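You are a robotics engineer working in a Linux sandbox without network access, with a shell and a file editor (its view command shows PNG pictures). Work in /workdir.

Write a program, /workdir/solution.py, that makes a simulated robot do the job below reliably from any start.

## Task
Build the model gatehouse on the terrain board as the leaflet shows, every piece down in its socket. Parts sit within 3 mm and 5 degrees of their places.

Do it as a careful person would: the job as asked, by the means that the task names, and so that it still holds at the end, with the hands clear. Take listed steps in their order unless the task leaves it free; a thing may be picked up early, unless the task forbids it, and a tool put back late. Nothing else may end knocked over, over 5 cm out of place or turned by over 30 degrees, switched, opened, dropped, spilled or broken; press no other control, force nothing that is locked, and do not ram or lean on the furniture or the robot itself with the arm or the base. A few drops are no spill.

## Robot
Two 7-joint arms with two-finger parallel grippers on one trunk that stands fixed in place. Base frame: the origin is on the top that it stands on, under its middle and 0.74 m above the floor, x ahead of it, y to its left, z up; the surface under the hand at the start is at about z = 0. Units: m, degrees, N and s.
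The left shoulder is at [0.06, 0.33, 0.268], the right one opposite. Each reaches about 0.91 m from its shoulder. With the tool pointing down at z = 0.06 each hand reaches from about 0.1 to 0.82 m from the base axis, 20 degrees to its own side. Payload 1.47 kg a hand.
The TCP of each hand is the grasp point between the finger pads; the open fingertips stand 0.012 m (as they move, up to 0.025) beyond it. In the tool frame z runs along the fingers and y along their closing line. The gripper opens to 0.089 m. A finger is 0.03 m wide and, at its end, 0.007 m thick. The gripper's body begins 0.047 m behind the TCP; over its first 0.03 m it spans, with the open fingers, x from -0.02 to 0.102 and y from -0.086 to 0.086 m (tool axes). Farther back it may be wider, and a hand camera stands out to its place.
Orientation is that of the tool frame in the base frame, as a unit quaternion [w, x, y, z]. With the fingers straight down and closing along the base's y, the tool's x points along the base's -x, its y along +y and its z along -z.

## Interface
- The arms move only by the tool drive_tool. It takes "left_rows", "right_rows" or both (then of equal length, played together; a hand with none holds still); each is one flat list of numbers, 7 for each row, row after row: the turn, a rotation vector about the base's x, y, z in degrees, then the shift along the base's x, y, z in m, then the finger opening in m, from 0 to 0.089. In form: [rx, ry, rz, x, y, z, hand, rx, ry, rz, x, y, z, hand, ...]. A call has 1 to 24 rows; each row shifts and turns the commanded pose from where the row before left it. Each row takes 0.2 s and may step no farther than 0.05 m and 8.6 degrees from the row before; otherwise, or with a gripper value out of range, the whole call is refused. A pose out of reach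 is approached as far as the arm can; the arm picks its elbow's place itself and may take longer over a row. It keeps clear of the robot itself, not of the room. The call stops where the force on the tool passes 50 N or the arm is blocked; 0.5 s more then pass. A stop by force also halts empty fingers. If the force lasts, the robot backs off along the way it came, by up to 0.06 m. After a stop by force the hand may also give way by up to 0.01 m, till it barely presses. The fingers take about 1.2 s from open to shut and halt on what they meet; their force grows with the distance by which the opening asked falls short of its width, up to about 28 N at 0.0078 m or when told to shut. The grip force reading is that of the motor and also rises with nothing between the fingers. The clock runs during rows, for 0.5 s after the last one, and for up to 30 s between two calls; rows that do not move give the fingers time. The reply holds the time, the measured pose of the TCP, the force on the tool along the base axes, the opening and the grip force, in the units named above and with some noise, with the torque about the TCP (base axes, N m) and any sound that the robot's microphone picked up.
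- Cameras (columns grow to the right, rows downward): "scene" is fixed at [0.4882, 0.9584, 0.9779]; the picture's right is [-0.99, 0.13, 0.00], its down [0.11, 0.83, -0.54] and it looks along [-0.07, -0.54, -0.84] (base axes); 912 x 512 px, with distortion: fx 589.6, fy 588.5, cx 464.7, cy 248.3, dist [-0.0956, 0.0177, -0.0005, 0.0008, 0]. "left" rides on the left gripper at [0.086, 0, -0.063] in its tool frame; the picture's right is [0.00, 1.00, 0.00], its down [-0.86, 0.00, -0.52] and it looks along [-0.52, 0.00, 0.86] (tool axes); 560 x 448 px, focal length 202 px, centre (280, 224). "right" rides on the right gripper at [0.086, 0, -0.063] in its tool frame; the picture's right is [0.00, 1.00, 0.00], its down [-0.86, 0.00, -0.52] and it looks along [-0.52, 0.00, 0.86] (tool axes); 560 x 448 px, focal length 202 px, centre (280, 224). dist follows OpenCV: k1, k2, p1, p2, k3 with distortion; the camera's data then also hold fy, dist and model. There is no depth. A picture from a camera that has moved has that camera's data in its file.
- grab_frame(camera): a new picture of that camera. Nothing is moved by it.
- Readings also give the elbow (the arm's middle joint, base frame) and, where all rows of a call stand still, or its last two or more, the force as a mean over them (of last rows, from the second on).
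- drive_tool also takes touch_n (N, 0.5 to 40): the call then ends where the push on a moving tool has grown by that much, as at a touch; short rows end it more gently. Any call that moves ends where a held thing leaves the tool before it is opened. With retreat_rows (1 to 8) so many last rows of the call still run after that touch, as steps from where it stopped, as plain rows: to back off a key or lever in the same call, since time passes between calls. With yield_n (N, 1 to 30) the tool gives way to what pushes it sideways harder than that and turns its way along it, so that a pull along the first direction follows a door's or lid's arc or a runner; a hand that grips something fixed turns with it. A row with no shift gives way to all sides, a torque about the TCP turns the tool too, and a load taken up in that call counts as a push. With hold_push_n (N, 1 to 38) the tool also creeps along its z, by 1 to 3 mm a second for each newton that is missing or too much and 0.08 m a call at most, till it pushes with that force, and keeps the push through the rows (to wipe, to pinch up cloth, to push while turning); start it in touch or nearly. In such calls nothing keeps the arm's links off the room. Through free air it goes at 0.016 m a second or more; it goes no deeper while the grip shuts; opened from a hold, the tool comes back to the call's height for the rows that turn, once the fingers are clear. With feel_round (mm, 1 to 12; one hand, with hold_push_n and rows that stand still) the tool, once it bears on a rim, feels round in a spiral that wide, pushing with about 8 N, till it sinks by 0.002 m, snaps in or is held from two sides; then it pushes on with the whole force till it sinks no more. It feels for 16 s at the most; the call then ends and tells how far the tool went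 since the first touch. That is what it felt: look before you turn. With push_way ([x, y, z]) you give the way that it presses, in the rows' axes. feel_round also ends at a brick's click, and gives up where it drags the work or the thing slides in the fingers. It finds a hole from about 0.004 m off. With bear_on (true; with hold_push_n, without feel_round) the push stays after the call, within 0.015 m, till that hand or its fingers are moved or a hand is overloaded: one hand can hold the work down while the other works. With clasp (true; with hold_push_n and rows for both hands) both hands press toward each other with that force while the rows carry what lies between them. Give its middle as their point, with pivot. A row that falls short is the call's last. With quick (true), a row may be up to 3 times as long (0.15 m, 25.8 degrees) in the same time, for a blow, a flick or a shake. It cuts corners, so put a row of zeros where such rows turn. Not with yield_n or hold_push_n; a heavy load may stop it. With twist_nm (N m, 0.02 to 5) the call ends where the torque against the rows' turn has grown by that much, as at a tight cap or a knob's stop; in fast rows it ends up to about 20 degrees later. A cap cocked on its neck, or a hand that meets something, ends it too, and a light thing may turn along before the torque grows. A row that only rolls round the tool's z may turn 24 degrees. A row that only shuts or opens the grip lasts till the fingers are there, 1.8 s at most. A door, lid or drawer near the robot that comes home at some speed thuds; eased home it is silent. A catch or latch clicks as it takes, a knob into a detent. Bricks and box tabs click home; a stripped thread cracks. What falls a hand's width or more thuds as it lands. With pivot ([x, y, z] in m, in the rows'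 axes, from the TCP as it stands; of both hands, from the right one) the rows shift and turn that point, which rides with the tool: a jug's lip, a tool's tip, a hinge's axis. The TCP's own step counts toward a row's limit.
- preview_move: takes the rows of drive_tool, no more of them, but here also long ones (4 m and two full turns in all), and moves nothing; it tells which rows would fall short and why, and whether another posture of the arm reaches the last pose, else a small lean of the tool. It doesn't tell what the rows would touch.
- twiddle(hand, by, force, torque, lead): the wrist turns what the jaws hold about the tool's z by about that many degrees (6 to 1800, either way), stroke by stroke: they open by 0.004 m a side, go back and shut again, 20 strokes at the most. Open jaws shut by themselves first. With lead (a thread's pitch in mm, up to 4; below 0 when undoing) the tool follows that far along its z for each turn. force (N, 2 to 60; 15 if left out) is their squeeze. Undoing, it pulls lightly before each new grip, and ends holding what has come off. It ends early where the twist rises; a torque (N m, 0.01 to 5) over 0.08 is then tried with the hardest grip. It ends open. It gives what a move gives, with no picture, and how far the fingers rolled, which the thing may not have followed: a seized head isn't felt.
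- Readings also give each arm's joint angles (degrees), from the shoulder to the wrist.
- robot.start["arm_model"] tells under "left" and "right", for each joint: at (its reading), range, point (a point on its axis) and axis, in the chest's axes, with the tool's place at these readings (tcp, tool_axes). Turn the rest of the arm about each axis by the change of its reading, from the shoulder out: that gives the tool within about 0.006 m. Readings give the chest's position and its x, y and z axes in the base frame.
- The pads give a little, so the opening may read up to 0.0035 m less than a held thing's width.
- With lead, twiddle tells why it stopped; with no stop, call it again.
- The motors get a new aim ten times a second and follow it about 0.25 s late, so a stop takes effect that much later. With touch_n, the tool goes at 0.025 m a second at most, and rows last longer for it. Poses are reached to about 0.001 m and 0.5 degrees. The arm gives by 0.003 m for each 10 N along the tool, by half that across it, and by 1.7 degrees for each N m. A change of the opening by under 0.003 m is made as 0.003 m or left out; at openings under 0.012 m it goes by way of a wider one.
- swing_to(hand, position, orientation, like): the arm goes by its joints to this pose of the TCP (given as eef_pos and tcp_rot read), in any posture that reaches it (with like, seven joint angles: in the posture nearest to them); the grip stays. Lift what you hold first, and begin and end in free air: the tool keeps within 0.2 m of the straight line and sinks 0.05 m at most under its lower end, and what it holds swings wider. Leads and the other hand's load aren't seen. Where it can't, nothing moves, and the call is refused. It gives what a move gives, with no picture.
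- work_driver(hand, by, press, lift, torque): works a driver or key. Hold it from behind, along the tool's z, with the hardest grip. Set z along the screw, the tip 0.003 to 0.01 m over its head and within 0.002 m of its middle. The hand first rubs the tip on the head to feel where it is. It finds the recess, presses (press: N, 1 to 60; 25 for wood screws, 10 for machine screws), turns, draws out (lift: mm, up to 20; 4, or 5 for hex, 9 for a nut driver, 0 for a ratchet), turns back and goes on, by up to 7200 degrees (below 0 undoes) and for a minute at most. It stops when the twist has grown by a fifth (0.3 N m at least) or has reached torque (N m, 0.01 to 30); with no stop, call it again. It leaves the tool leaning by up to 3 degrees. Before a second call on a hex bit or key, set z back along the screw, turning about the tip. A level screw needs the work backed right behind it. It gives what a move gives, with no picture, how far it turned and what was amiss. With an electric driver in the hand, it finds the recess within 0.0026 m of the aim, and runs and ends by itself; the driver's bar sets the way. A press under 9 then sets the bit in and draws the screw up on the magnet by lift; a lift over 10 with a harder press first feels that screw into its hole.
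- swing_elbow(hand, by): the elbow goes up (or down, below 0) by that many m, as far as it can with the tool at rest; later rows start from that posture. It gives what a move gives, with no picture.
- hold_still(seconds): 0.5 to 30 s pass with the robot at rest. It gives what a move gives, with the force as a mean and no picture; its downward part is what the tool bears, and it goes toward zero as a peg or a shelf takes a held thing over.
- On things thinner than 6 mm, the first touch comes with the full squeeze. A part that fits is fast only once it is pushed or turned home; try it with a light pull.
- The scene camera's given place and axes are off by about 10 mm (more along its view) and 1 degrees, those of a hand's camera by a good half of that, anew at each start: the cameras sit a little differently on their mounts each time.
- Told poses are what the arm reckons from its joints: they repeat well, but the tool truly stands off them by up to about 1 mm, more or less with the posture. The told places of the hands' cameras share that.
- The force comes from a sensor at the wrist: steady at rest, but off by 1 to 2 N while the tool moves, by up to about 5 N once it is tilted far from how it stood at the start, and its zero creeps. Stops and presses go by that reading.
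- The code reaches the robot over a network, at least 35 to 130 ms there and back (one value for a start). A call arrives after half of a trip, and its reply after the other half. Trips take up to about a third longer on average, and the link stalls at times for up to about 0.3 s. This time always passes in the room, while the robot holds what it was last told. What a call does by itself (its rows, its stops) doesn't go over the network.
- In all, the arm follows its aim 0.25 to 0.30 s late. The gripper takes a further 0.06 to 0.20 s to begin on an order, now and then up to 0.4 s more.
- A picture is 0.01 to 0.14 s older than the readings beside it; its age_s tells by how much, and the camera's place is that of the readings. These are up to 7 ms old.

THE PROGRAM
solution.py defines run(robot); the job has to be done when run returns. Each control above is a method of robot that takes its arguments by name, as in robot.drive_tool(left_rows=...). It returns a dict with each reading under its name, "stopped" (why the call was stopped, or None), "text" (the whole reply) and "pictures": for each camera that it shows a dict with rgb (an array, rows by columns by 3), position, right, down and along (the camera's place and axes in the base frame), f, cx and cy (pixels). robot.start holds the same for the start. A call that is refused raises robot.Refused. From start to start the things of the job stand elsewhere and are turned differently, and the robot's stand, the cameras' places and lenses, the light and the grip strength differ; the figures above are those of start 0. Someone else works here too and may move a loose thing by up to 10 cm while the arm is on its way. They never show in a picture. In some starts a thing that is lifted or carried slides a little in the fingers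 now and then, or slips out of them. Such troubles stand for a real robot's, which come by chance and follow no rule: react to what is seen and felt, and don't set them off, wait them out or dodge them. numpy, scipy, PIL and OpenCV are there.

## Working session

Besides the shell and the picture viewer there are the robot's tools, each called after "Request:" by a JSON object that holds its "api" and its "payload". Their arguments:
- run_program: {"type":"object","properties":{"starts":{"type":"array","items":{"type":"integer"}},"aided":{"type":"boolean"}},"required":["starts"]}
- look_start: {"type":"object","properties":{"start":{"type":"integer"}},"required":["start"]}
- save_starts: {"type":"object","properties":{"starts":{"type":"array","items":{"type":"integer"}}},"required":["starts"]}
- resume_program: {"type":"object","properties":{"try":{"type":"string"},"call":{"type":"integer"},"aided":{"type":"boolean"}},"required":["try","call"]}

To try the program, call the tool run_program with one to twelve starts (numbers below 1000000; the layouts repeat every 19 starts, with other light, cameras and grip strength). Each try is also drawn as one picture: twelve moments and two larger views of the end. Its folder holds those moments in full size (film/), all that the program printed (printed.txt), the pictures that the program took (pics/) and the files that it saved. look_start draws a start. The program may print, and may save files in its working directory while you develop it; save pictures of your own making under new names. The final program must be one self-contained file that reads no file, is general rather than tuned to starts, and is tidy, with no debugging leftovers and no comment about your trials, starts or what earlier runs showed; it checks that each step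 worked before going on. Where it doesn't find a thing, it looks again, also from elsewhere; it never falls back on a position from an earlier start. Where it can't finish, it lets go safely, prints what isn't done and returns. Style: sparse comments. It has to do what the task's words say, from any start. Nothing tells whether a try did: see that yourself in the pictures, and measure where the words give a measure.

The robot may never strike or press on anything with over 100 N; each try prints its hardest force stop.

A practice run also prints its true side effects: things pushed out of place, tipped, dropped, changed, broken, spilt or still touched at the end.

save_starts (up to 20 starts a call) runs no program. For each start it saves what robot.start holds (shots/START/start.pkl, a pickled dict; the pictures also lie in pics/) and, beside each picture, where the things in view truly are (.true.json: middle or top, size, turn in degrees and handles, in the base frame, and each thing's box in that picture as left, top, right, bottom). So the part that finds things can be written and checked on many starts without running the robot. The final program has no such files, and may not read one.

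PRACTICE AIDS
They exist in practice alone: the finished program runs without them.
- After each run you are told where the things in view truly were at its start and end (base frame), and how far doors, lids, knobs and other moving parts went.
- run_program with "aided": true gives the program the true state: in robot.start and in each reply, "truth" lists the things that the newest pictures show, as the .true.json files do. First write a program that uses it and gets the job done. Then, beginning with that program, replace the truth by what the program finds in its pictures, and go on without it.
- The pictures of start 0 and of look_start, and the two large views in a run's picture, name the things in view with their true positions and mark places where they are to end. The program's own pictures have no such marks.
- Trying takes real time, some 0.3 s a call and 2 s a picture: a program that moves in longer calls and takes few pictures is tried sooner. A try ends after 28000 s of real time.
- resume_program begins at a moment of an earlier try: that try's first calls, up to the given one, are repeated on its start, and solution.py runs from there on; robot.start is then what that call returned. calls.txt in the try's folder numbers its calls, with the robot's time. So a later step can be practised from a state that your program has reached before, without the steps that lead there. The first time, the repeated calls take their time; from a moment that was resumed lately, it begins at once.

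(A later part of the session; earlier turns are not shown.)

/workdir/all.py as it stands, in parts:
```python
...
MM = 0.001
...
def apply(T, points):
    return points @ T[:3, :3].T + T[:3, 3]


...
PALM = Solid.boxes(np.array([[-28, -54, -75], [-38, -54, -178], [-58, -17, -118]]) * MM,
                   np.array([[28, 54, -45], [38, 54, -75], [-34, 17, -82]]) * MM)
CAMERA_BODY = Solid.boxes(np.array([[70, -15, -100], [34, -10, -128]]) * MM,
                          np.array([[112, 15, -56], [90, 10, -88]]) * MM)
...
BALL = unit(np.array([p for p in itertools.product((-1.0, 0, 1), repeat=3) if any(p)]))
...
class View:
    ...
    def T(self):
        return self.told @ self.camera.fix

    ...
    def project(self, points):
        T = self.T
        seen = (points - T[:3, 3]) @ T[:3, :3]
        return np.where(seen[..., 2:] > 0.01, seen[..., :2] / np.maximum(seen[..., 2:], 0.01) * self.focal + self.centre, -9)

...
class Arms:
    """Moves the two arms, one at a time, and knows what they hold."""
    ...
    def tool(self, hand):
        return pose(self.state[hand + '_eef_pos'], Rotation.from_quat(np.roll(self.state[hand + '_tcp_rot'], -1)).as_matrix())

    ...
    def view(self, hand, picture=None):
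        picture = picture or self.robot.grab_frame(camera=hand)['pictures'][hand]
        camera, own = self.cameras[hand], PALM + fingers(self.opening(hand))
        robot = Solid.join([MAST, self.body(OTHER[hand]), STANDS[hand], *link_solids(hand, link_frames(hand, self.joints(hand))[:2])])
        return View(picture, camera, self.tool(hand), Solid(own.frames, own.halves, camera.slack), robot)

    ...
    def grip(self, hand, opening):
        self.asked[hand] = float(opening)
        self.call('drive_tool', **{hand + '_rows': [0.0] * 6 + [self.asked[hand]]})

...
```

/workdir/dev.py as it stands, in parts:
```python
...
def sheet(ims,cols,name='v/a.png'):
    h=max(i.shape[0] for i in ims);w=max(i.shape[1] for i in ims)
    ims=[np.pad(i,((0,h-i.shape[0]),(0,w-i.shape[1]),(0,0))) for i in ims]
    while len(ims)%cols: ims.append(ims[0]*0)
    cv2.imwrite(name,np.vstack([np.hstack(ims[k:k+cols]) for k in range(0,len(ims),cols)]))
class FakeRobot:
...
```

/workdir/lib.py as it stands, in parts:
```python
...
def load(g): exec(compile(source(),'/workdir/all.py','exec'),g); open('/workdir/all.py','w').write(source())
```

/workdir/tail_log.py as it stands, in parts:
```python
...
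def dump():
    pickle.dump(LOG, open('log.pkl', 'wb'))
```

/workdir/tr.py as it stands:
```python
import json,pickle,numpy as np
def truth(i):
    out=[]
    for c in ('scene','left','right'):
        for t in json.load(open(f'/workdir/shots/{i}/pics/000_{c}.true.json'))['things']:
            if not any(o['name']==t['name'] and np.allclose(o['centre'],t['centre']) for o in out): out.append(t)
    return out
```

```bash
cd /workdir && cat src/f_survey.py
```

```text
# ---------------------------------------------------------------- finding things

AIM = unit(np.array([-0.28, 0, 0.96]))
CELL = 0.01
TABLE = grid(np.arange(-0.8, 1.4, CELL), np.arange(-1.3, 1.3, CELL))
LEAFLET_HEIGHT, LOOSE_HEIGHT = 0.275, 0.09
DOUBTFUL, SURE = 0.45, 0.58


def layer(height):
    """The table and all up to that height over it, with room left for the shoulders."""
    boxes = box(4, 4, -0.5, min(height, 0.15), None)
    if height > 0.15:
        boxes += pierced(box(4, 4, 0, height, None), [(0.34, 0.34, *SHOULDER[hand][:2]) for hand in HANDS])
    return Solid.boxes(*(np.array([b[k:k + 3] for b in boxes]) for k in (0, 3)))


def find_board(views):
    cells = TABLE + BOARD_TOP * MM * UP
    green = ndimage.uniform_filter(on_plane(views, cells, lambda view: view.like('green'), reach=2)[0], 23)
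    for cell in peaks(green, 25, 0.08, 3):
        for view in best_views(views, cells[cell], count=3):
            T = search(BOARD, spun(np.eye(4), TABLE[cell], step=4 * DEG), patch(0.056, 0.007), [view])[0][1]
            board = settle(Thing(BOARD, T), [view], (), (0.7, 0.7, 4, 8, 8, 8))
            if min(evidence(board, [view])) > 0.45:
                return Thing(BOARD, raised(level(board.T), -board.T[2, 3]))


def find_leaflet(views, board):
    """It stands somewhere behind the board and faces it."""
    starts = [board.T @ pose((x, 0.36, 0), rot(2, yaw * DEG)) @ LEAFLET_LEAN
              for x in (-0.15, 0, 0.15) for yaw in range(-30, 31, 3)]
    points = apply(board.T @ pose((0, 0.36, 0)) @ LEAFLET_LEAN, LEAFLET.inner * [1.4, 1, 1])
    views = sorted(views, key=lambda view: -view.shows(points).mean())[:4]
    T = search(LEAFLET, starts, patch(0.09, 0.009), views)[0][1]
    leaflet = settle(Thing(LEAFLET, T), views, (), (0, 0, 4, 10, 10, 0), (8, 5, 3, 2))
    return leaflet if evidence(leaflet, views)[1] > 0.45 else None


def find_top(views, things):
    """The table's top: the rectangle that holds the most wood, as a pose and its half sides."""
    wood, weight = on_plane(views, TABLE, lambda view: view.like('wood'), things, reach=1.5)
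    worth = np.where(weight > 0, np.where(wood > 0.7, 1, -0.6), -0.05)
    steps = np.arange(-1.5, 1.5, CELL)
    middle, best = TABLE[worth > 0].mean(0), (-np.inf,)
    for T in pose(middle, rot(2, np.arange(90) * DEG)):
        cells = (apply(T, grid(steps, steps)) - TABLE[0, 0]) / CELL
        turned = ndimage.map_coordinates(worth, (cells[..., 0], cells[..., 1]), order=0, cval=-1)
        spans = [(len(steps) // 2 - 30, len(steps) // 2 + 30)] * 2
        for axis in (0, 1) * 2:
            run = np.r_[0, np.moveaxis(turned, axis, 0)[:, slice(*spans[1 - axis])].sum(1).cumsum()]
            end = np.argmax(run - np.minimum.accumulate(run))
            spans[axis] = np.argmin(run[:end + 1]), end
        if run[end] - run[spans[1][0]] > best[0]:
            ends = steps[0] + (np.array(spans) - 0.5) * CELL
            best = run[end] - run[spans[1][0]], T @ pose((*ends.mean(1), 0)), np.ptp(ends, axis=1) / 2
    return best[1:]


def sighting(view, board):
    """The view, some points of the board and the pixels at which they show."""
    if view.shows(apply(board.T, BOARD.inner)).mean() < 0.5 or length(view.T[:3, 3] - board.middle) > 0.55:
        return None
    starts = [board.T]
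    if view.camera.slack > MM:
        starts = [raised(board.T, z * MM) @ pose(R=rot(2, a * DEG)) for a in (-3, 0, 3) for z in (-14, -7, 0, 7, 14)]
        starts = [T for _, T in search(BOARD, starts, patch(0.04, 0.004), [view])[:3]]
    fits = [settle(Thing(BOARD, T), [view], (), (2, 2, 3, 10, 10, 10), (8, 5, 3, 2, 1.5, 1.5)) for T in starts]
    seen = max(fits, key=lambda fit: evidence(fit, [view])[0])
    if evidence(seen, [view])[0] > 0.68:
        points = visible_edges(view, seen, limit=150)[0]
        return view, apply(inverse(seen.T), points), view.project(points)


def calibrate(sightings, board):
    """Finds how each hand camera sits on its mount, and the board with it."""
    cameras = list(dict.fromkeys(view.camera for view, *_ in sightings))
    spread = np.r_[np.array([0.1, 0.1, 5, 20, 20, 1]), np.tile([1, 1, 1, 8, 8, 8], len(cameras))]
    spread *= np.tile([DEG] * 3 + [MM] * 3, len(cameras) + 1)

    def misfit(x):
        T, *fixes = map(twist, (x * spread).reshape(-1, 6))
        for camera, fix in zip(cameras, fixes):
            camera.fix = fix
        return np.hstack([x] + [(view.project(apply(board.T @ T, p)) - uv).ravel() / 2 for view, p, uv in sightings])

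    x = least_squares(misfit, np.zeros(len(spread)), loss='soft_l1').x
    misfit(x)
    for camera in cameras:
        camera.slack = MM
    return Thing(BOARD, board.T @ twist((x * spread)[:6]))


def merit(thing, views, others):
    edge, colour = evidence(thing, views, others)
    return edge * np.sqrt(colour)


def heat_map(views, ground, cells, measure, heights, things):
    heat = np.zeros(cells.shape)
    heat[cells] = on_plane(views, ground[cells] + np.outer(heights, UP)[:, None], measure, things, reach=0.6)[0].mean(0)
    return heat


def guesses(shape, rests, views, ground, cells, things, count):
    """Where on these cells of the ground a thing of this shape may rest, each with its merit."""
    height = 2 * min(apply(rest, shape.middle)[2] for rest in rests)
    heat = heat_map(views, ground, cells, lambda view: view.clutter * LIKENESS[shape.body_colours].max(0)[view.codes],
                    np.multiply([0.2, 0.5, 0.8], height), things)
    offsets = patch(max(0.024, 0.5 * shape.size[:2].max()), 0.003)
    for cell in peaks(ndimage.gaussian_filter(heat, shape.size[:2].min() / CELL / 4), 5, 0.12, count):
        near = best_views(views, ground[cell] + height / 2 * UP, things, 3)
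        for rest in rests if near else ():
            starts = spun(rest, ground[cell], 2 * np.pi / (len(shape.turns) if abs(rest[2, 2]) > 0.99 else 1))
            for _, T in search(shape, starts, offsets, near)[:2]:
                fit = settle(Thing(shape, T), near, things)
                yield merit(fit, near, things), fit


def tumbled(guess, views, things):
    """Poses near a guess, at any height and slant, each with its merit."""
    shape, middle, random = guess.shape, pose(guess.shape.middle), np.random.default_rng(0)
    starts = pose(guess.middle, Rotation.random(2000 // len(shape.turns), random).as_matrix()) @ inverse(middle)
    found = search(shape, starts, cube(0.016, 0.008), views)
    for keep, angle, step in ((40, 7 * DEG, 0.004), (15, 3 * DEG, 0.002)):
        wobbles = middle @ pose(R=Rotation.from_rotvec(random.normal(0, angle, (12, 3))).as_matrix()) @ inverse(middle)
        found = search(shape, np.vstack([T @ wobbles for _, T in found[:keep]]), cube(2 * step, step), views)
    for _, T in search(shape, [guess.T], cube(0.012, 0.002), views) + found[:30:3]:
        fit = settle(settle(Thing(shape, T), views, things, (8, 8, 8, 5, 5, 5)), views, things, (4, 4, 4, 3, 3, 3))
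        yield merit(fit, views, things), fit


def clearance(thing, others):
    near = [other.shape.solid.at(other.T) for other in others if thing.bounds.gap(other.bounds) < 0.01]
    return thing.shape.solid.at(thing.T).gap(Solid.join(near))[0] if near else 0.01


def overlaps(thing, others):
    return clearance(thing, others) < -4 * MM


def can_rest(thing, others):
    """Whether it touches the table or another thing without reaching into them."""
    return abs(min(apply(thing.T, thing.shape.corners)[:, 2].min(), clearance(thing, others))) < 3.5 * MM


def beside(things, distance):
    """The cells of the table that lie within a distance of the things."""
    near = np.zeros(TABLE.shape[:2], bool)
    for thing in things:
        near |= outside(apply(inverse(thing.T), TABLE + thing.middle[2] * UP) - thing.shape.middle, thing.shape.size / 2) < distance
    return near


def sort_out(wanted, views, cells, things):
    """The upright things of the wanted shapes that the views show."""
    wanted, found = list(wanted), []
    for floor in (0.55, 0.45, 0.4):
        options = [guess for shape in dict.fromkeys(wanted) for guess in guesses(
            shape, shape.rests[:1], views, TABLE, cells & ~beside(found, 0.008), things + found, 3 + 2 * wanted.count(shape))]
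        for worth, thing in sorted(options, key=lambda guess: -guess[0]):
            if worth > floor and thing.shape in wanted and not overlaps(thing, things + found):
                wanted.remove(thing.shape)
                found.append(thing)
    return found


class Table:
    """What is known of the table, and the looks that find it out."""

    def __init__(self, arms):
        self.arms, self.active, self.rests = arms, None, {}
        self.views = [arms.view(hand, arms.robot.start['pictures'].get(hand)) for hand in HANDS]
        self.board = self.leaflet = self.top = self.half_sides = None
        self.loose, self.lost, self.placed, self.walls, self.unknown, self.bad_tools = [], [], {}, [], [], []
        self.unseen_height = 0

    def things(self, but=()):
        return [t for t in (self.board, self.leaflet, *self.placed.values(), *self.loose) if t and t not in but]

    def room(self, but=(), unseen_height=None):
        """All but the arms. What has not just been seen may stand anywhere, up to some height."""
        solids = [layer(self.unseen_height if unseen_height is None else unseen_height), MAST, *self.walls, *self.unknown]
        solids += [thing.bounds for thing in self.things(but)]
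        return Solid.join(solids + [LEAFLET_STAND.at(self.leaflet.T)] if self.leaflet else solids)

    def hides(self, point, eyes, but=(), skip=0.008):
        """For each eye, whether a thing stands between it and the point."""
        ways = unit(eyes - point)[:, None] * np.arange(skip, 0.14, 0.008)[:, None]
        return Solid(pose(point + ways), 0.0).gap(Solid.join([thing.bounds for thing in self.things(but)]), 0.002) < 0

    def other_arm(self, hand):
        """The other arm once it has made way, with the berth that the robot gives it."""
        other = OTHER[hand]
        body = self.arms.body(other, self.rests.get(other) if self.active == other else None)
        return Solid(body.frames, body.halves, body.pads + 0.035 * (body.frames[0, :, 2, 3] > 0.24))

    def world(self, hand):
        return self.room() + self.other_arm(hand)

    def find_walls(self, doubt):
        """Shuts off all that lies beyond the top, except at the front where one would sit."""
        self.top, self.half_sides = find_top(self.views, [self.leaflet] if self.leaflet else [])
        self.walls = []
        for k in range(4):
            side = self.top @ pose(R=rot(2, k * np.pi / 2))
            shoulders = apply(inverse(side), np.array(list(SHOULDER.values())))[:, 0].max() + 0.148
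            if not self.board or side[:3, 0] @ self.board.T[:3, 1] > -0.7:
                beyond = pose((max(self.half_sides[k % 2] - doubt, shoulders) + 0.5, 0, 0))
                self.walls.append(Solid((side @ beyond)[None], (0.5, 3, 2)))

    def choose_rests(self):
        """For each arm a posture in which it is out of the other one's way."""
        turns = np.tile(rot(2, np.arange(-165, 166, 15) * DEG), (2, 1, 1))
        offsets = np.repeat([[0.3, 0, 0.17], [0.3, 0, 0.3]], len(turns) // 2, 0)
        for hand in HANDS:
            tools = pose(SHOULDER[hand] + (turns @ offsets[..., None])[..., 0], turns @ rot(2, np.pi) @ TOOL_DOWN)
            q, spots = np.array([min(postures(hand, T), key=strain) for T in tools]), tools[:, :3, 3] * [1, 1, 0]
            world = self.room() + STANDS[OTHER[hand]]
            away = np.minimum(length(spots - self.board.middle), length(spots - SHOULDER[OTHER[hand]] * [1, 1, 0]) - 0.25)
            worth = np.minimum(away, 0.55) - 0.06 * np.abs(q[:, 0]) + 40 * self.arms.gaps(hand, q, world)
            for self.rests[hand] in q[np.argsort(-worth)]:
                with suppress(Trouble):
                    self.arms.route(hand, self.rests[hand], world)
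                    break

    def make_way(self):
        hand = self.active
        if hand in self.rests:
            self.arms.go(hand, self.rests[hand], self.world(hand))
        self.active = None

    def go(self, hand, q):
        if self.active != hand:
            self.make_way()
            self.active = hand
        self.arms.go(hand, q, self.world(hand))

    def look(self, point, distance, hands=HANDS, earlier=()):
        """A view of the point, from another side than the earlier views; None if no hand gets there."""
        yaws, tilts = (a.ravel() for a in np.meshgrid(np.arange(0, 360, 30) * DEG, np.arange(-30, 61, 15) * DEG))
        R = rot(2, yaws) @ rot(1, tilts) @ TOOL_DOWN
        tools = pose(point - R @ (CAMERA + AIM * distance), R)
        cost = 2 * np.arccos(-R[:, 2] @ AIM) ** 2 + 0.5 * tilts ** 2
        if self.placed:
            cost += 1.5 * self.hides(point, point - R @ AIM, skip=0.045)
        for view in earlier:
            cost += 2 * np.exp(-(length(R @ AIM - unit(point - view.T[:3, 3])) / 0.3) ** 2)
            cost += 0.7 * np.maximum(R[:, :, 1] @ view.T[:3, 0], 0) ** 2
        sight = Solid.rod(CAMERA + AIM * 0.04, CAMERA + AIM * max(distance - 0.14, 0.05), 0.015).at(tools)
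        options = []
        for hand in hands:
            world = self.world(hand)
            clear = (gripper(self.arms.opening(hand)).at(tools).gap(world) > MARGIN) & (sight.gap(world + STANDS[hand]) > 0)
            found = [np.zeros((0, 8))]
            for k in np.flatnonzero(clear):
                q = postures(hand, tools[k])
                total = cost[k] + strain(q) + 0.5 * length((q - self.arms.joints(hand)) * LEVERS) + 0.7 * (hand != self.active)
                found.append(np.column_stack([total, q])[np.argsort(total)[:6:2]])
            found = np.vstack(found)
            options += [(row[0], hand, row[1:]) for row in found[self.arms.gaps(hand, found[:, 1:], world) > MARGIN]]
        for _, hand, q in sorted(options, key=lambda option: option[0])[:12:3]:
            try:
                self.go(hand, q)
            except Trouble:
                continue
            return self.picture(hand)

    def picture(self, hand):
        self.arms.pause()
        return self.arms.view(hand)

    def look_round(self, hand):
        arms = self.arms
        arms.drive(hand, raised(arms.tool(hand), max(0.37 - arms.tool(hand)[2, 3], 0.01)), step=0.03)
        q = arms.joints(hand)
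        for turn in np.array([120, 0, -120]) * np.copysign(DEG, q[6]):
            try:
                arms.go(hand, np.r_[q[:6], turn], self.world(hand))
                self.views.append(self.picture(hand))
            except Trouble:
                continue

    def take_bearings(self):
        for hand in HANDS:
            self.look_round(hand)
        self.unseen_height = LEAFLET_HEIGHT
        spots = list(grid(np.arange(0.3, 0.7, 0.3), np.arange(-0.6, 0.7, 0.3)).reshape(-1, 3))
        while True:
            self.board = self.board or find_board(self.views)
            self.leaflet = self.board and find_leaflet(self.views, self.board)
            self.find_walls(0.015)
            if self.leaflet or not spots:
                break
            self.views += filter(None, [self.look(spots.pop(), 0.45)])
        if not self.leaflet:
            raise Trouble('the board and its leaflet were not found')
        self.unseen_height = LOOSE_HEIGHT
        self.choose_rests()

    def sight_board(self, hand):
        sightings, earlier = [], []
        for distance in (0.26, 0.22, 0.26, 0.22, 0.3, 0.3):
            view = len(sightings) < 4 and self.look(self.board.middle, distance, [hand], earlier)
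            if view:
                earlier.append(view)
                sightings += filter(None, [sighting(view, self.board)])
        self.views += earlier
        return sightings

    def cover(self, wanted, hands, views):
        """Adds views until the wanted cells are seen twice from near by."""
        cells, wanted, new = TABLE + 0.025 * UP, wanted.copy(), list(views)
        times = np.zeros(wanted.shape)
        while True:
            for view in new:
                near = length(cells - view.T[:3, 3]) < 0.43
                times[near] += view.shows(cells[near], [self.leaflet, *self.placed.values()])
            lack = wanted * np.maximum(2 - times, 0)
            urge = ndimage.gaussian_filter(lack, 7) * ndimage.binary_opening(lack, np.ones((3, 3)))
            if not urge.any():
                return views
            point = TABLE[np.unravel_index(urge.argmax(), urge.shape)]
            wanted &= length(TABLE - point) > 0.06
            new = list(filter(None, [self.look(point, 0.28, hands, best_views(views, point, count=2))]))
            views += new

    def open_top(self, inset):
        """The cells of the table's top on which something loose can stand."""
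        cells = outside(apply(inverse(self.top), TABLE)[..., :2], self.half_sides) < -inset
        fixed = Solid.join([MAST, *STANDS.values(), self.board.bounds, self.leaflet.bounds, LEAFLET_STAND.at(self.leaflet.T)])
        cells[cells] = Solid(pose(TABLE[cells] + 0.02 * UP)[:, None], 0.0).gap(fixed, inset + MM) > inset
        return cells

    def survey(self):
        self.take_bearings()
        sightings, self.active = [], HANDS[1]
        for hand in HANDS:
            sightings += self.sight_board(hand)
            self.board = calibrate(sightings, self.board)
            self.find_walls(0.005)
            own = length(TABLE - SHOULDER[hand]) <= length(TABLE - SHOULDER[OTHER[hand]])
            self.cover(own & self.open_top(0.025) & (length(TABLE - self.board.middle) < 0.48), [hand], self.views)
        self.board = calibrate(list(filter(None, (sighting(view, self.board) for view in self.views))), self.board)
        self.leaflet = find_leaflet(self.views, self.board) or self.leaflet
        self.find_walls(0.005)
        self.take_stock()

    def take_stock(self):
        cells = self.open_top(0.015) & (length(TABLE - self.board.middle) < 0.6)
        missing = [step.shape for step in STEPS if step.shape is not PORTCULLIS] + [BLOCK]
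        for _ in range(3):
            found = sort_out(missing, self.views, cells & ~beside(self.loose, 0.008), self.things())
            self.loose += found
            for thing in found:
                if self.confirm(thing):
                    missing.remove(thing.shape)
                else:
                    self.loose.remove(thing)
            self.note_unknown()
            if not missing:
                break
            for solid in sorted(self.unknown, key=lambda solid: length(solid.frames[0, 0, :3, 3] - self.board.middle))[:3]:
                point = solid.frames[0, 0, :3, 3]
                self.views += filter(None, [self.look(point, 0.22, earlier=best_views(self.views, point, count=2))])
        for block in [thing for thing in self.loose if thing.shape is BLOCK]:
            self.loose.append(Thing(PORTCULLIS, block.T @ IN_BLOCK))
        self.note_unknown()

    def confirm(self, thing):
        """Looks closer at a thing unless the views leave no doubt."""
        others = self.things([thing])
        near = best_views(self.views, thing.middle, others, 3)
        if len(near) > 1 and length(near[1].T[:3, 3] - thing.middle) < 0.45 and merit(thing, near, others) > 0.53:
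            return True
        view = self.look(thing.middle, 0.2, earlier=near[:1])
        self.views += filter(None, [view])
        return not view or self.sees(thing, view)

    def note_unknown(self):
        """Marks what else stands on the table."""
        cells = self.open_top(0.05) & ~beside(self.loose, 0.02)
        heat = heat_map(self.views, TABLE, cells, lambda view: view.clutter, [0.005, 0.02], self.things())
        labels, count = ndimage.label(ndimage.binary_opening(heat > 0.7, np.ones((3, 3))))
        self.unknown = []
        for k in range(count):
            middle, sides, angle = cv2.minAreaRect(TABLE[labels == k + 1][:, :2].astype(np.float32))
            self.unknown.append(Solid(pose((*middle, 0.025), rot(2, angle * DEG))[None], np.r_[np.add(sides, 0.02), 0.05] / 2))

    def sees(self, thing, view, floor=0.45):
        """Whether the view shows the thing about where it was; if so, its place is brought up to date."""
        others, pivot = self.things([thing]), pose(thing.middle)
        starts = pivot @ pose(R=rot(2, np.arange(-8, 9, 4) * DEG)) @ inverse(pivot) @ thing.T
        fits = [settle(Thing(thing.shape, T), [view], others)
                for T in (thing.T, search(thing.shape, starts, patch(0.009, 0.0015), [view])[0][1])]
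        worth = [merit(fit, [view], others) for fit in fits]
        best = int(worth[1] > worth[0] + 0.04)
        if worth[best] > floor:
            thing.T = fits[best].T
        return worth[best] > floor

    def lose(self, thing):
        self.loose.remove(thing)
        self.lost.append(thing)

    def recheck(self, view, but=()):
        """The loose things that should show in the view and do not; they count as lost."""
        near = [thing for thing in self.loose if thing not in but and length(thing.middle - view.T[:3, 3]) < 0.3
                and share_seen(view, thing, self.things([thing])) > 0.8]
        gone = [thing for thing in near if not self.sees(thing, view, 0.3)]
        for thing in gone:
            self.lose(thing)
        return gone

    def check_round(self, piece, view):
        """Makes sure that the piece and its neighbours are still where they were."""
        gone = self.recheck(view, [piece])
        if not self.sees(piece, view, 0.4):
            self.lose(piece)
            gone.append(piece)
        if gone:
            raise Trouble(f'the {gone[-1].shape.name} is not where it was')

    def see_model(self, view, point, others=()):
        """Brings the model's place up to date and gives what remains of its offset in this view."""
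        model, pivot = [self.board, *self.placed.values()], pose(point)
        motion = align(model, [view], [*self.loose, *others], pivot, (0.4, 0.4, 2, 4, 4, 1.5), (8, 5, 3, 2, 1.5))
        seen = motion @ pivot
        flat = raised(level(seen), point[2] - seen[2, 3]) @ inverse(pivot)
        moved = evidence(Thing(BOARD, motion @ self.board.T), [view], [*self.things([self.board]), *others])[0] < 0.45
        if moved:
            flat = (find_board([view]) or self.board).T @ inverse(self.board.T)
        for thing in model:
            thing.T = flat @ thing.T
        if moved:
            raise Trouble('the board is not where it was')
        return motion @ inverse(flat)

    def tied(self, view, point):
        """The view, shifted so that it shows the model exactly at its known place."""
        view.told = inverse(self.see_model(view, point)) @ view.told
        return view

    def ground(self):
        return TABLE + beside([self.board], 0)[..., None] * BOARD_TOP * MM * UP

    def study(self, guess, views):
        """Looks at a guess from near by; gives the thing as it really lies, if it is there, and its merit."""
        shape, looks, near = guess.shape, [], []
        for _ in range(5):
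            if len(near) < 3 and (view := self.look(guess.middle, 0.21, earlier=looks)):
                looks.append(view)
                self.recheck(view)
                near += [view] * int(share_seen(view, guess, self.things()) > 0.5)
        things = self.things()
        near += best_views(views, guess.middle, things, 3 - len(near))
        views += looks
        if len(near) < 2:
            return 0, None
        cells = length(TABLE - guess.middle * [1, 1, 0]) < 0.05
        options = [(worth + 0.04, thing) for worth, thing in guesses(shape, shape.rests, near, self.ground(), cells, things, 1)
                   if can_rest(thing, things)]
        if max((worth for worth, _ in options), default=0) < 0.78:
            options += [(worth, thing) for worth, thing in tumbled(guess, near, things) if can_rest(thing, things)]
        return max(options, key=lambda option: option[0], default=(0, None))

    def seek(self, lost, hints=()):
        """Looks for a thing in widening circles round its last place, however it lies."""
        shape, distance, ground = lost.shape, length(TABLE - lost.middle * [1, 1, 0]), self.ground()
        top = (self.open_top(0) | beside([self.board], 0.01)) & ~beside(self.placed.values(), -0.005)
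        views, hints, best = [], [lost, *(Thing(shape, T) for T in hints)], (DOUBTFUL, None)
        for radius in (0.05, 0.14, 0.25, 0.45, 0.8):
            known = len(views)
            for view in self.cover(top & (distance < radius) & ~beside(self.loose, -0.005), HANDS, views)[known:]:
                self.recheck(view)
            things = self.things([self.board])
            cells = top & (distance < radius + 0.12) & ~beside(self.loose, -0.005)
            options = [option for option in guesses(shape, shape.rests, views, ground, cells, things, 6)
                       if not overlaps(option[1], things)]
            for hint in hints:
                if near := best_views(views, hint.middle, things, 3):
                    options += [option for option in tumbled(hint, near, things) if can_rest(option[1], self.things())]
            for _ in range(2):
                worth, guess = max(options, key=lambda option: option[0], default=(0, None))
                if worth < 0.25:
                    break
                best = max(best, self.study(guess, views), key=lambda option: option[0])
                if best[0] > SURE:
                    return self.regain(best[1])
                options = [option for option in options if length(option[1].middle - guess.middle) > 0.03]
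                hints = [hint for hint in hints if length(hint.middle - guess.middle) > 0.03]
                top &= length(TABLE - guess.middle * [1, 1, 0]) > 0.02
        if not best[1]:
            raise Trouble(f'a {shape.name} was not found')
        return self.regain(best[1])

    def regain(self, thing):
        self.unknown = [solid for solid in self.unknown if solid.gap(Solid(pose([thing.middle]), 0.0)) > 0]
        self.loose.append(thing)
        return thing
```

```bash
cd /workdir && cat src/h_build.py
```

```text
# ---------------------------------------------------------------- building

HOVER = 0.005
NUDGES = np.array([(0, 0), (0, 0), (0, 0), (1.2, 0), (-1.2, 0), (0, 1), (0, -1), (2.4, 0), (-2.4, 0)]) * MM
AWKWARD = 7
PATIENCE = 25


def host_of(n):
    """The step whose piece has the socket for piece n; None for the board."""
    return max((k for k in range(n) if np.allclose(STEPS[k].place[:2, 3], STEPS[n].place[:2, 3])), default=None)


class Builder:
    def __init__(self, robot):
        self.arms = Arms(robot)
        self.table = Table(self.arms)
        self.move, self.goal, self.checked = None, None, True

    def due(self):
        return [n for n in range(len(STEPS)) if n not in self.table.placed]

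    def seat(self, n):
        """Where piece n belongs, given how the piece that bears it sits."""
        host = host_of(n)
        if host is None:
            return self.table.board.T @ STEPS[n].place
        return self.table.placed[host].T @ inverse(STEPS[host].place) @ STEPS[n].place

    def plan(self, n, pieces):
        """A move that brings one of the pieces to its socket, or else on its way there."""
        table, seat = self.table, Thing(STEPS[n].shape, self.seat(n))
        for play in (LEEWAY, RELEASE):
            ends = [(Station(table, piece, [piece], play), piece.shape is seat.shape and Station(table, seat, [piece], RELEASE))
                    for piece in pieces]
            moves = [(move, True) for source, socket in ends if socket and (move := best_move(source, socket))]
            if all(move.cost > AWKWARD for move, _ in moves):
                moves += [(move, False) for source, socket in ends if (move := detour(source, socket))]
            if moves:
                return min(moves, key=lambda option: option[0].cost)
        table.lose(pieces[0])
        raise Trouble(f'there is no way to take the {pieces[0].shape.name}')

    def approach(self, *goals, step=0.02, touch=5):
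        if self.arms.drive(self.move.hand, *goals, step=step, touch_n=touch):
            raise Trouble('the hand met something')

    def withdraw(self):
        arms, hand, room = self.arms, self.move.hand, self.table.room()
        if arms.loaded_gripper(hand).at(arms.tool(hand)).gap(room) < MARGIN - 0.003:
            away = backed(arms.tool(hand), 0 if arms.held[hand] else self.move.source.grasps.depths[self.move.take])
            arms.drive(hand, away, raised(away, rise(arms.loaded_gripper(hand).at(away), room)))

    def take(self):
        arms, table, (_, hand, source, k, _, leave) = self.arms, self.table, self.move
        piece, (grasp, width, depth, *_) = source.piece, (a[k] for a in source.grasps)
        self.goal = source.tools[k]
        arms.grip(hand, source.openings[k])
        table.go(hand, source.reach(hand, k).empty)
        table.check_round(piece, table.picture(hand))
        self.approach(backed(piece.T @ grasp, depth + 0.01))
        table.check_round(piece, table.picture(hand))
        table.lose(piece)
        self.approach(backed(piece.T @ grasp, depth), piece.T @ grasp, step=0.004, touch=4)
        arms.grip(hand, 0)
        if abs(arms.opening(hand) - width) > 0.002:
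            arms.grip(hand, source.openings[k])
            raise Trouble(f'the fingers did not close on the {piece.shape.name} as they should')
        table.lost.remove(piece)
        miss = inverse(arms.tool(hand)) @ piece.T @ grasp
        miss = pose(miss[:3, 3] * [1, 0, 1], rot(1, turn_between(np.eye(4), miss)[1]))
        arms.held[hand], arms.grasped = Thing(piece.shape, miss @ inverse(source.grasps.tools[leave])), width
        self.withdraw()

    def see_held(self, view):
        """Where the view shows the held piece. It can have slid down, or turned, between the pads."""
        held, tool, others = self.arms.held[self.move.hand], view.tool, self.table.things()
        sideways = unit(np.cross(tool[:3, 1], UP))
        pads = pose(apply(tool, 0.01 * UP), np.column_stack([sideways, tool[:3, 1], np.cross(sideways, tool[:3, 1])]))
        kept = tool @ held.T
        pitched = pads @ pose(R=rot(1, np.arange(-24, 25, 3) * DEG)) @ inverse(pads) @ kept
        fits = [Thing(held.shape, kept)]
        for starts, aside in (([kept], 0), (pitched, 0), (pitched, np.arange(-12, 13, 1.5))):
            slides = grid(aside * MM, np.arange(-30, 10) * MM).reshape(-1, 3) @ pads[:3, [0, 2, 1]].T
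            fits.append(Thing(held.shape, search(held.shape, starts, slides, [view], others)[0][1]))
        for fit, (pitch, aside) in zip(fits, ((0.6, 0.2), (0.6, 0.1), (2, 0.1), (2, 1))):
            fit.T = align([fit], [view], others, pads, (0.3, pitch, 0.5, aside, 1, 1.5), (3, 2, 1.5)) @ fit.T
        worth = [merit(fit, [view], others) - doubt for fit, doubt in zip(fits, (0, 0.04, 0.13, 0.2))]
        best = np.argmax(worth) if max(worth) > 0.35 else 0
        if best:
            held.T = inverse(tool) @ fits[best].T
        return fits[best]

    def aim(self, n):
        """The tool's pose with the held piece in its socket, as a picture from here has it."""
        table, view = self.table, self.table.picture(self.move.hand)
        held = self.see_held(view)
        rim = raised(self.seat(n), STEPS[n].depth)[:3, 3]
        seat = table.see_model(view, rim, [held])
        if host := table.placed.get(host_of(n)):
            seen = Thing(host.shape, seat @ host.T)
            seat = align([seen], [view], table.things([host]) + [held], pose(rim), (0, 0, 1, 1, 1, 0.5), (3, 2, 1.5)) @ seat
        seat = raised(level(raised(seat @ self.seat(n), STEPS[n].depth)), -STEPS[n].depth)
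        return seat @ inverse(held.T) @ view.tool

    def hover(self, goal, height):
        """Brings the tool over a goal at which it has room, and down to a height above it."""
        arms, hand = self.arms, self.move.hand
        if gripper(arms.opening(hand)).at(goal).gap(self.table.room(unseen_height=-TOUCHING)) < 0.5 * MM:
            raise Trouble(f'the {arms.held[hand].shape.name} sits badly in the fingers')
        tool, above = arms.tool(hand), raised(goal, height)
        if (above - tool)[2, 3] > 0:
            arms.drive(hand, raised(tool, (above - tool)[2, 3]))
        elif arms.drive(hand, raised(above, (tool - above)[2, 3]), above, touch_n=4):
            arms.drive(hand, raised(arms.tool(hand), 0.01))

    def insert(self, n):
        arms, hand, depth = self.arms, self.move.hand, STEPS[n].depth
        seated = self.aim(n)
        for along, across in NUDGES:
            for _ in range(3):
                self.hover(seated, depth + HOVER)
                seated = self.aim(n)
                if np.less(apart(arms.tool(hand), raised(seated, depth + HOVER)), (3 * MM, 3 * DEG)).all():
                    break
            goal = pose(along * np.cross(seated[:3, 1], UP) + across * seated[:3, 1]) @ seated
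            above = raised(goal, max((arms.tool(hand) - goal)[2, 3] - 2 * MM, depth + 2 * MM))
            touched = arms.drive(hand, above, raised(goal, -2 * MM), step=0.0015, touch_n=3)
            seated = self.aim(n)
            short = (arms.tool(hand) - seated)[2, 3]
            if short < min(depth / 2, 0.0035):
                return
            if touched and abs(short - depth) < 0.007:
                lower = short - np.clip(short, depth - 2 * MM, depth + 0.3 * MM)
                self.take_rim_height(lower)
                seated = raised(seated, lower)
        raise Trouble(f'the {STEPS[n].shape.name} does not go into its socket')

    def take_rim_height(self, lower):
        """A piece that meets the rim early hangs lower, and so farther along the camera's ray, than it seemed."""
        held, tool = self.arms.held[self.move.hand], self.arms.tool(self.move.hand)
        ray = (held.T[:3, 3] - CAMERA) * [1, 0, 1]
        held.T = pose(ray * lower / max(-tool[2, :3] @ ray, 0.5 * length(ray))) @ held.T

    def release(self):
        arms, hand = self.arms, self.move.hand
        arms.held[hand] = None
        arms.grip(hand, min(arms.opening(hand) + RELEASE, WIDE_OPEN))
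        self.withdraw()

    def place(self, n):
        table, (_, hand, _, _, socket, k) = self.table, self.move
        self.goal = socket.tools[k]
        table.go(hand, socket.reach(hand, k).laden)
        self.insert(n)
        piece = table.placed[n] = Thing(STEPS[n].shape, self.seat(n))
        self.release()
        self.checked = self.seated(n, [table.tied(table.picture(hand), piece.middle)]) and bool(self.due())

    def set_down(self, station, k):
        arms, table, hand = self.arms, self.table, self.move.hand
        piece = Thing(station.piece.shape, station.tools[k] @ inverse(station.grasps.tools[self.move.leave]))
        self.goal = station.tools[k]
        table.go(hand, station.reach(hand, k).laden)
        goal = piece.T @ inverse(self.see_held(table.picture(hand)).T) @ arms.tool(hand)
        self.hover(goal, 0.025)
        goal = piece.T @ inverse(self.see_held(table.picture(hand)).T) @ arms.tool(hand)
        arms.drive(hand, raised(goal, 0.012), raised(goal, -0.008), step=0.002, touch_n=3)
        table.loose.append(piece)
        self.release()
        table.check_round(piece, table.picture(hand))

    def put_aside(self):
        _, hand, source, take, _, leave = self.move
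        count = len(source.tools)
        alike = np.arange(leave, leave + count, count // len(source.piece.shape.turns)) % count
        options = ((station, k) for station in free_stations(self.table, source.piece) for k in alike
                   if station.costs[k] < 2 + station.slant[k] and station.reach(hand, k))
        self.set_down(*next(options, (source, take)))

    def seated(self, n, views):
        """Whether the views show piece n down in its socket rather than on its rim or askew."""
        piece = self.table.placed[n]
        others, rim = self.table.things([piece]), min(STEPS[n].depth, 0.008)
        down = settle(piece, views, others, (0, 0, 1.2, 0.7, 0.7, 0), (3, 2, 1.5))
        starts = [raised(piece.T, rim)] + [raised(piece.T, rim / 2) @ pose(R=rot(axis, angle * DEG))
                                           for axis in (0, 1) for angle in (-9, 9)]
        fits = [settle(Thing(piece.shape, T), views, others, (3, 3, 3, 2, 2, 1.5)) for T in starts]
        rivals = [merit(fit, views, others) - 0.04 for fit in fits if np.greater(fit.off(down.T), (2.5 * MM, 4 * DEG)).any()]
        if merit(down, views, others) < max([0.42, *rivals]):
            return False
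        piece.T = down.T
        return True

    def inspect(self):
        """Looks the model over; what is no longer in its place counts as lost."""
        table, views = self.table, []
        doubted, shown = sorted(table.placed), {n: [] for n in table.placed}
        for attempt in range(7 if table.placed else 1):
            point = table.placed[doubted[attempt % len(doubted)]].middle if attempt > 2 else table.board.middle + 0.05 * UP
            if view := table.look(point, 0.26, earlier=views):
                views.append(table.tied(view, point))
                for n in doubted:
                    shown[n] += [view] * int(share_seen(view, table.placed[n], table.things([table.placed[n]])) > 0.25)
                doubted = [n for n in doubted if len(shown[n]) < 2 or not self.seated(n, shown[n])]
                if not doubted:
                    break
        if not views:
            raise Trouble('the model cannot be looked at')
        for n in reversed(doubted):
            if shown[n] and n not in map(host_of, table.placed) and not self.seated(n, shown[n]):
                table.lost.append(table.placed.pop(n))
        self.checked = True

    def open_sockets(self, shape):
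        return [n for n in self.due() if STEPS[n].shape is shape and host_of(n) not in self.due()]

    def recover(self, lost):
        """Finds a lost thing again; it may have ended up in its socket."""
        table, sockets = self.table, self.open_sockets(lost.shape)
        hints = [self.seat(n) for n in sockets]
        if lost.shape is PORTCULLIS:
            hints += [block.T @ IN_BLOCK for block in table.loose if block.shape is BLOCK]
        thing = table.seek(lost, [T for T in hints if lost.off(T)[0] > 0.01])
        for n in sockets:
            if n in self.due() and np.less(thing.off(self.seat(n)), (2.5 * MM, 4 * DEG)).all():
                table.loose.remove(thing)
                table.placed[n] = Thing(thing.shape, self.seat(n))

    def fetch(self, n):
        table = self.table
        pieces = [thing for thing in table.loose if thing.shape is STEPS[n].shape]
        if not pieces:
            return self.recover(Thing(STEPS[n].shape, self.seat(n)))
        over_board = Solid.boxes(BOARD.lo.min(0) + 0.01 * UP, BOARD.hi.max(0) + 0.2 * UP).at(table.board.T)
        on_board = [thing for thing in table.loose if thing.bounds.gap(over_board) < 0]
        self.move, straight = self.plan(n, [max(on_board, key=lambda thing: thing.middle[2])] if on_board else pieces)
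        self.take()
        if straight:
            self.place(n)
        else:
            self.set_down(self.move.target, self.move.leave)

    def get_clear(self):
        arms, hand = self.arms, self.table.active
        if self.move and hand == self.move.hand:
            self.withdraw()
            if arms.held[hand]:
                self.put_aside()
            if arms.asked[hand] == 0:
                arms.grip(hand, arms.grasped)
        self.move = self.goal = None

    def build(self):
        table, tries = self.table, Counter()
        table.survey()
        while self.due() or not self.checked:
            tries[len(table.placed)] += 1
            if tries[len(table.placed)] > PATIENCE:
                raise Trouble('too many attempts came to nothing')
            try:
                self.get_clear()
                if table.lost:
                    self.recover(table.lost.pop(0))
                elif not self.checked:
                    self.inspect()
                else:
                    self.fetch(self.due()[0])
            except Trouble as trouble:
                print(f'Trouble: {trouble}.')
                self.checked = False
                if isinstance(trouble, Dropped):
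                    table.lost.append(trouble.piece)
                elif self.goal is not None:
                    table.bad_tools.append(self.goal)

    def finish(self):
        """Leaves nothing in the hands and gets them away from the model."""
        arms, hand = self.arms, self.table.active
        with suppress(Trouble):
            self.get_clear()
        with suppress(Trouble):
            if hand and arms.held[hand]:
                arms.drive(hand, raised(arms.tool(hand), -arms.tool(hand)[2, 3]), step=0.004, touch_n=3)
                self.release()
        for _ in range(3):
            with suppress(Trouble):
                self.table.make_way()


def run(robot):
    builder = Builder(robot)
    try:
        builder.build()
    except Trouble as trouble:
        print(f'Giving up: {trouble}.')
    builder.finish()
    if builder.due():
        print('Not in place:', ', '.join(STEPS[n].shape.name for n in builder.due()) + '.')
    else:
        print('All pieces are in their sockets.' if builder.checked else 'All pieces are set, but the last check failed.')
```

```bash
cd /workdir && export OMP_NUM_THREADS=1 && cat lib.py && cat > t32.py <<'E'
from dev import *
G=pickle.load(open('runs/016_start8/grip.pkl','rb'));fix=pickle.load(open('runs/015_start8/log.pkl','rb'))['fix']
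pickle.dump(fix,open('fix8.pkl','wb'))
ims=[]
for st,pic in G:
    a=Arms(FakeRobot(st));a.cameras['right'].fix=fix['right'];a.cameras['right'].slack=MM
    v=a.view('right',pic);T=a.tool('left')
    c=v.project(apply(T,np.array([[0,0,-.08]])))[0];K=3.2;size=640;o=size/2-K*c
    im=cv2.warpAffine(pic['rgb'][...,::-1].copy(),np.array([[K,0,o[0]],[0,K,o[1]]],float),(size,size),flags=cv2.INTER_CUBIC)
    im=(255*(im/255.)**.6).astype(np.uint8)
    import sys
    if len(sys.argv)>1:
      for s,col in ((PALM,(0,255,0)),(CAMERA_BODY,(0,200,255))):
        for F,h,pad in zip(s.frames[0],s.halves,s.pads):
            P=apply(T@F,np.sign(BALL)*h+BALL*pad);u=(v.project(P)*K+o).round().astype(np.int32)
            cv2.polylines(im,[cv2.convexHull(u)],True,col,1)
    ims.append(im)
sheet(ims,3)
E
python3 t32.py
```

```text
import glob,sys
def source(): return ''.join(open(f).read() for f in sorted(glob.glob('/workdir/src/*.py')))
def load(g): exec(compile(source(),'/workdir/all.py','exec'),g); open('/workdir/all.py','w').write(source())
```

View /workdir/v/a.png

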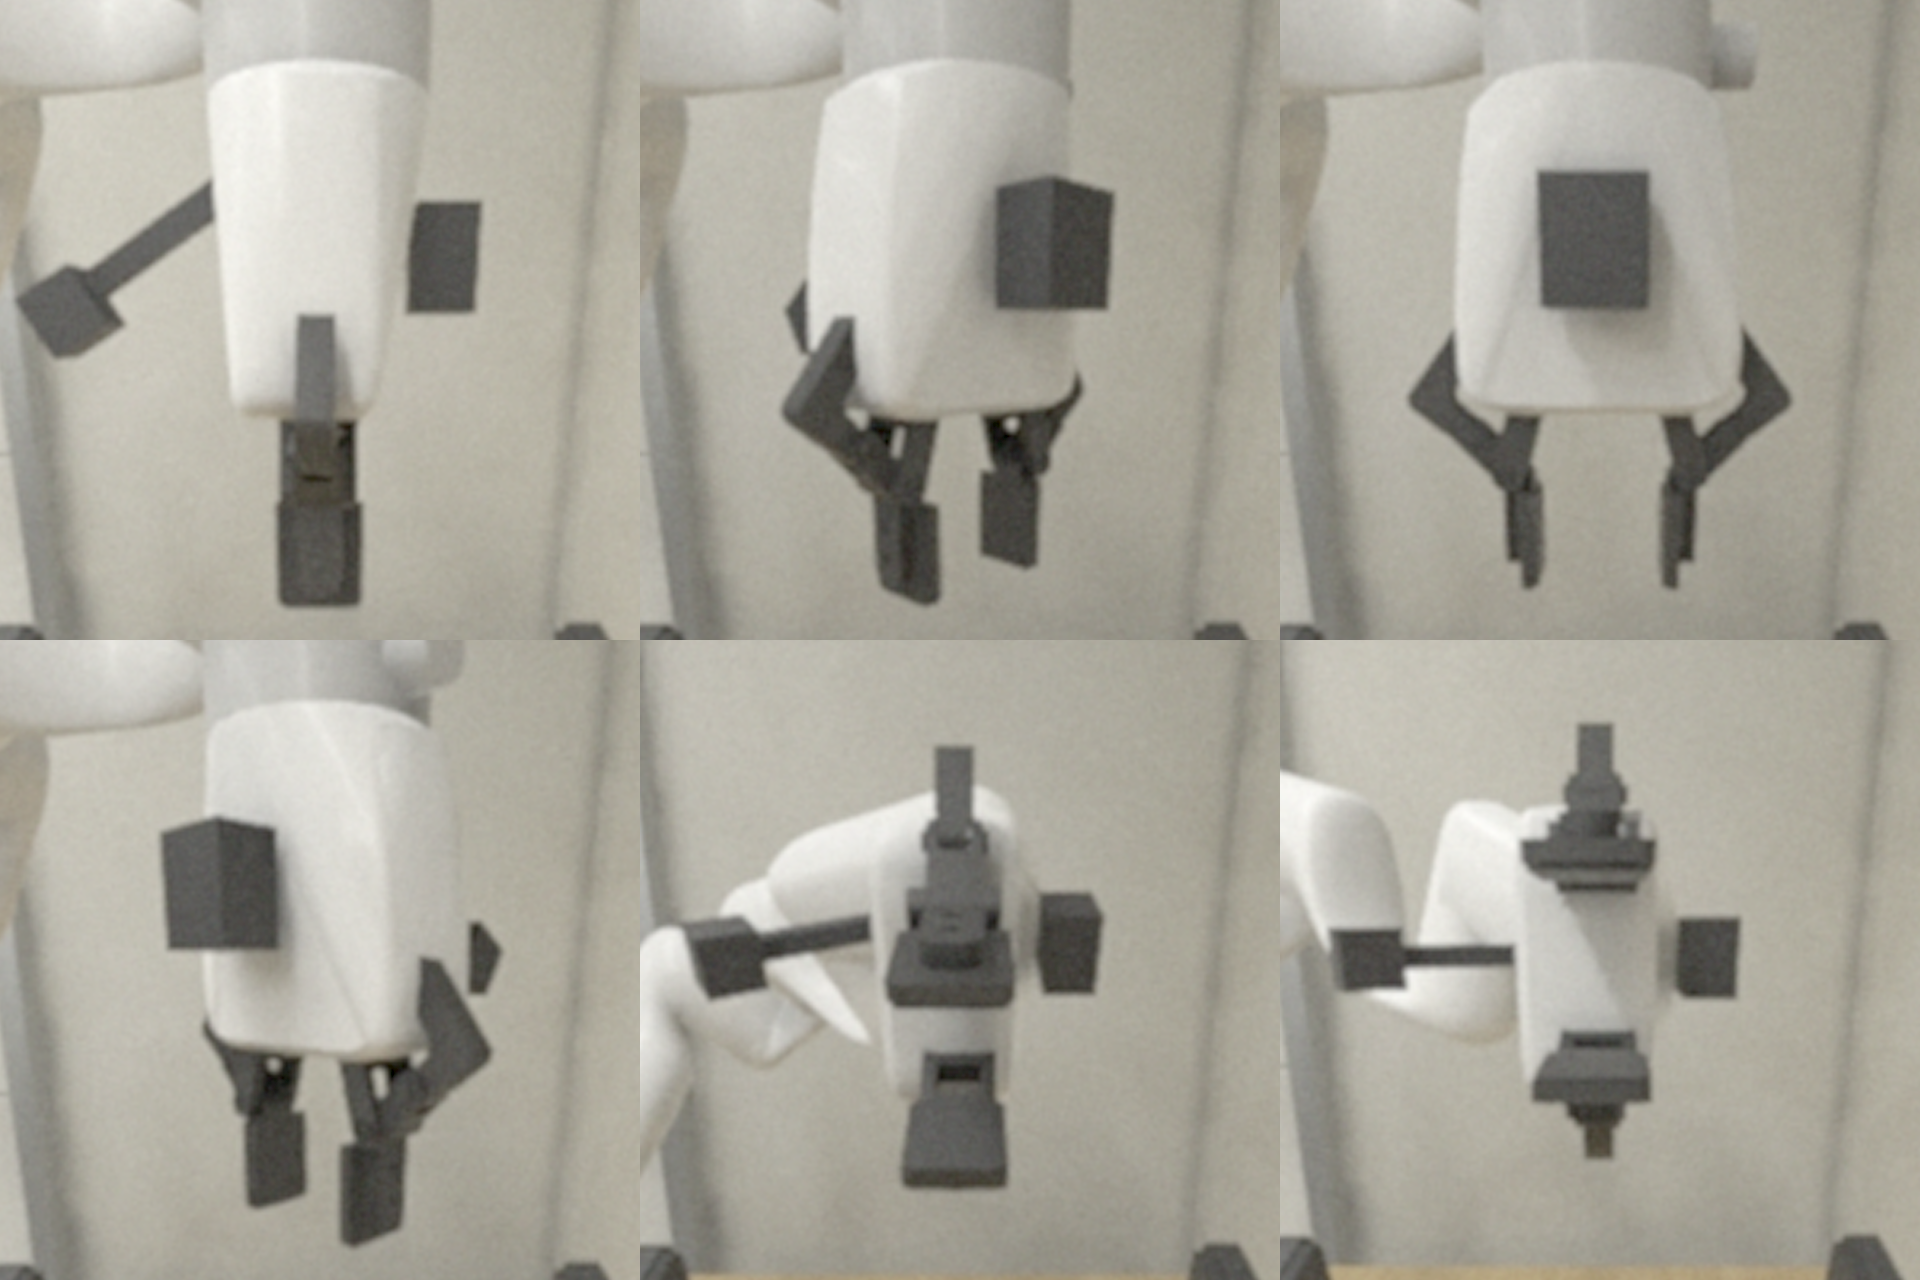

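```bash
cd /workdir && export OMP_NUM_THREADS=1 && python3 t32.py 1
```

```text
(no output)
```

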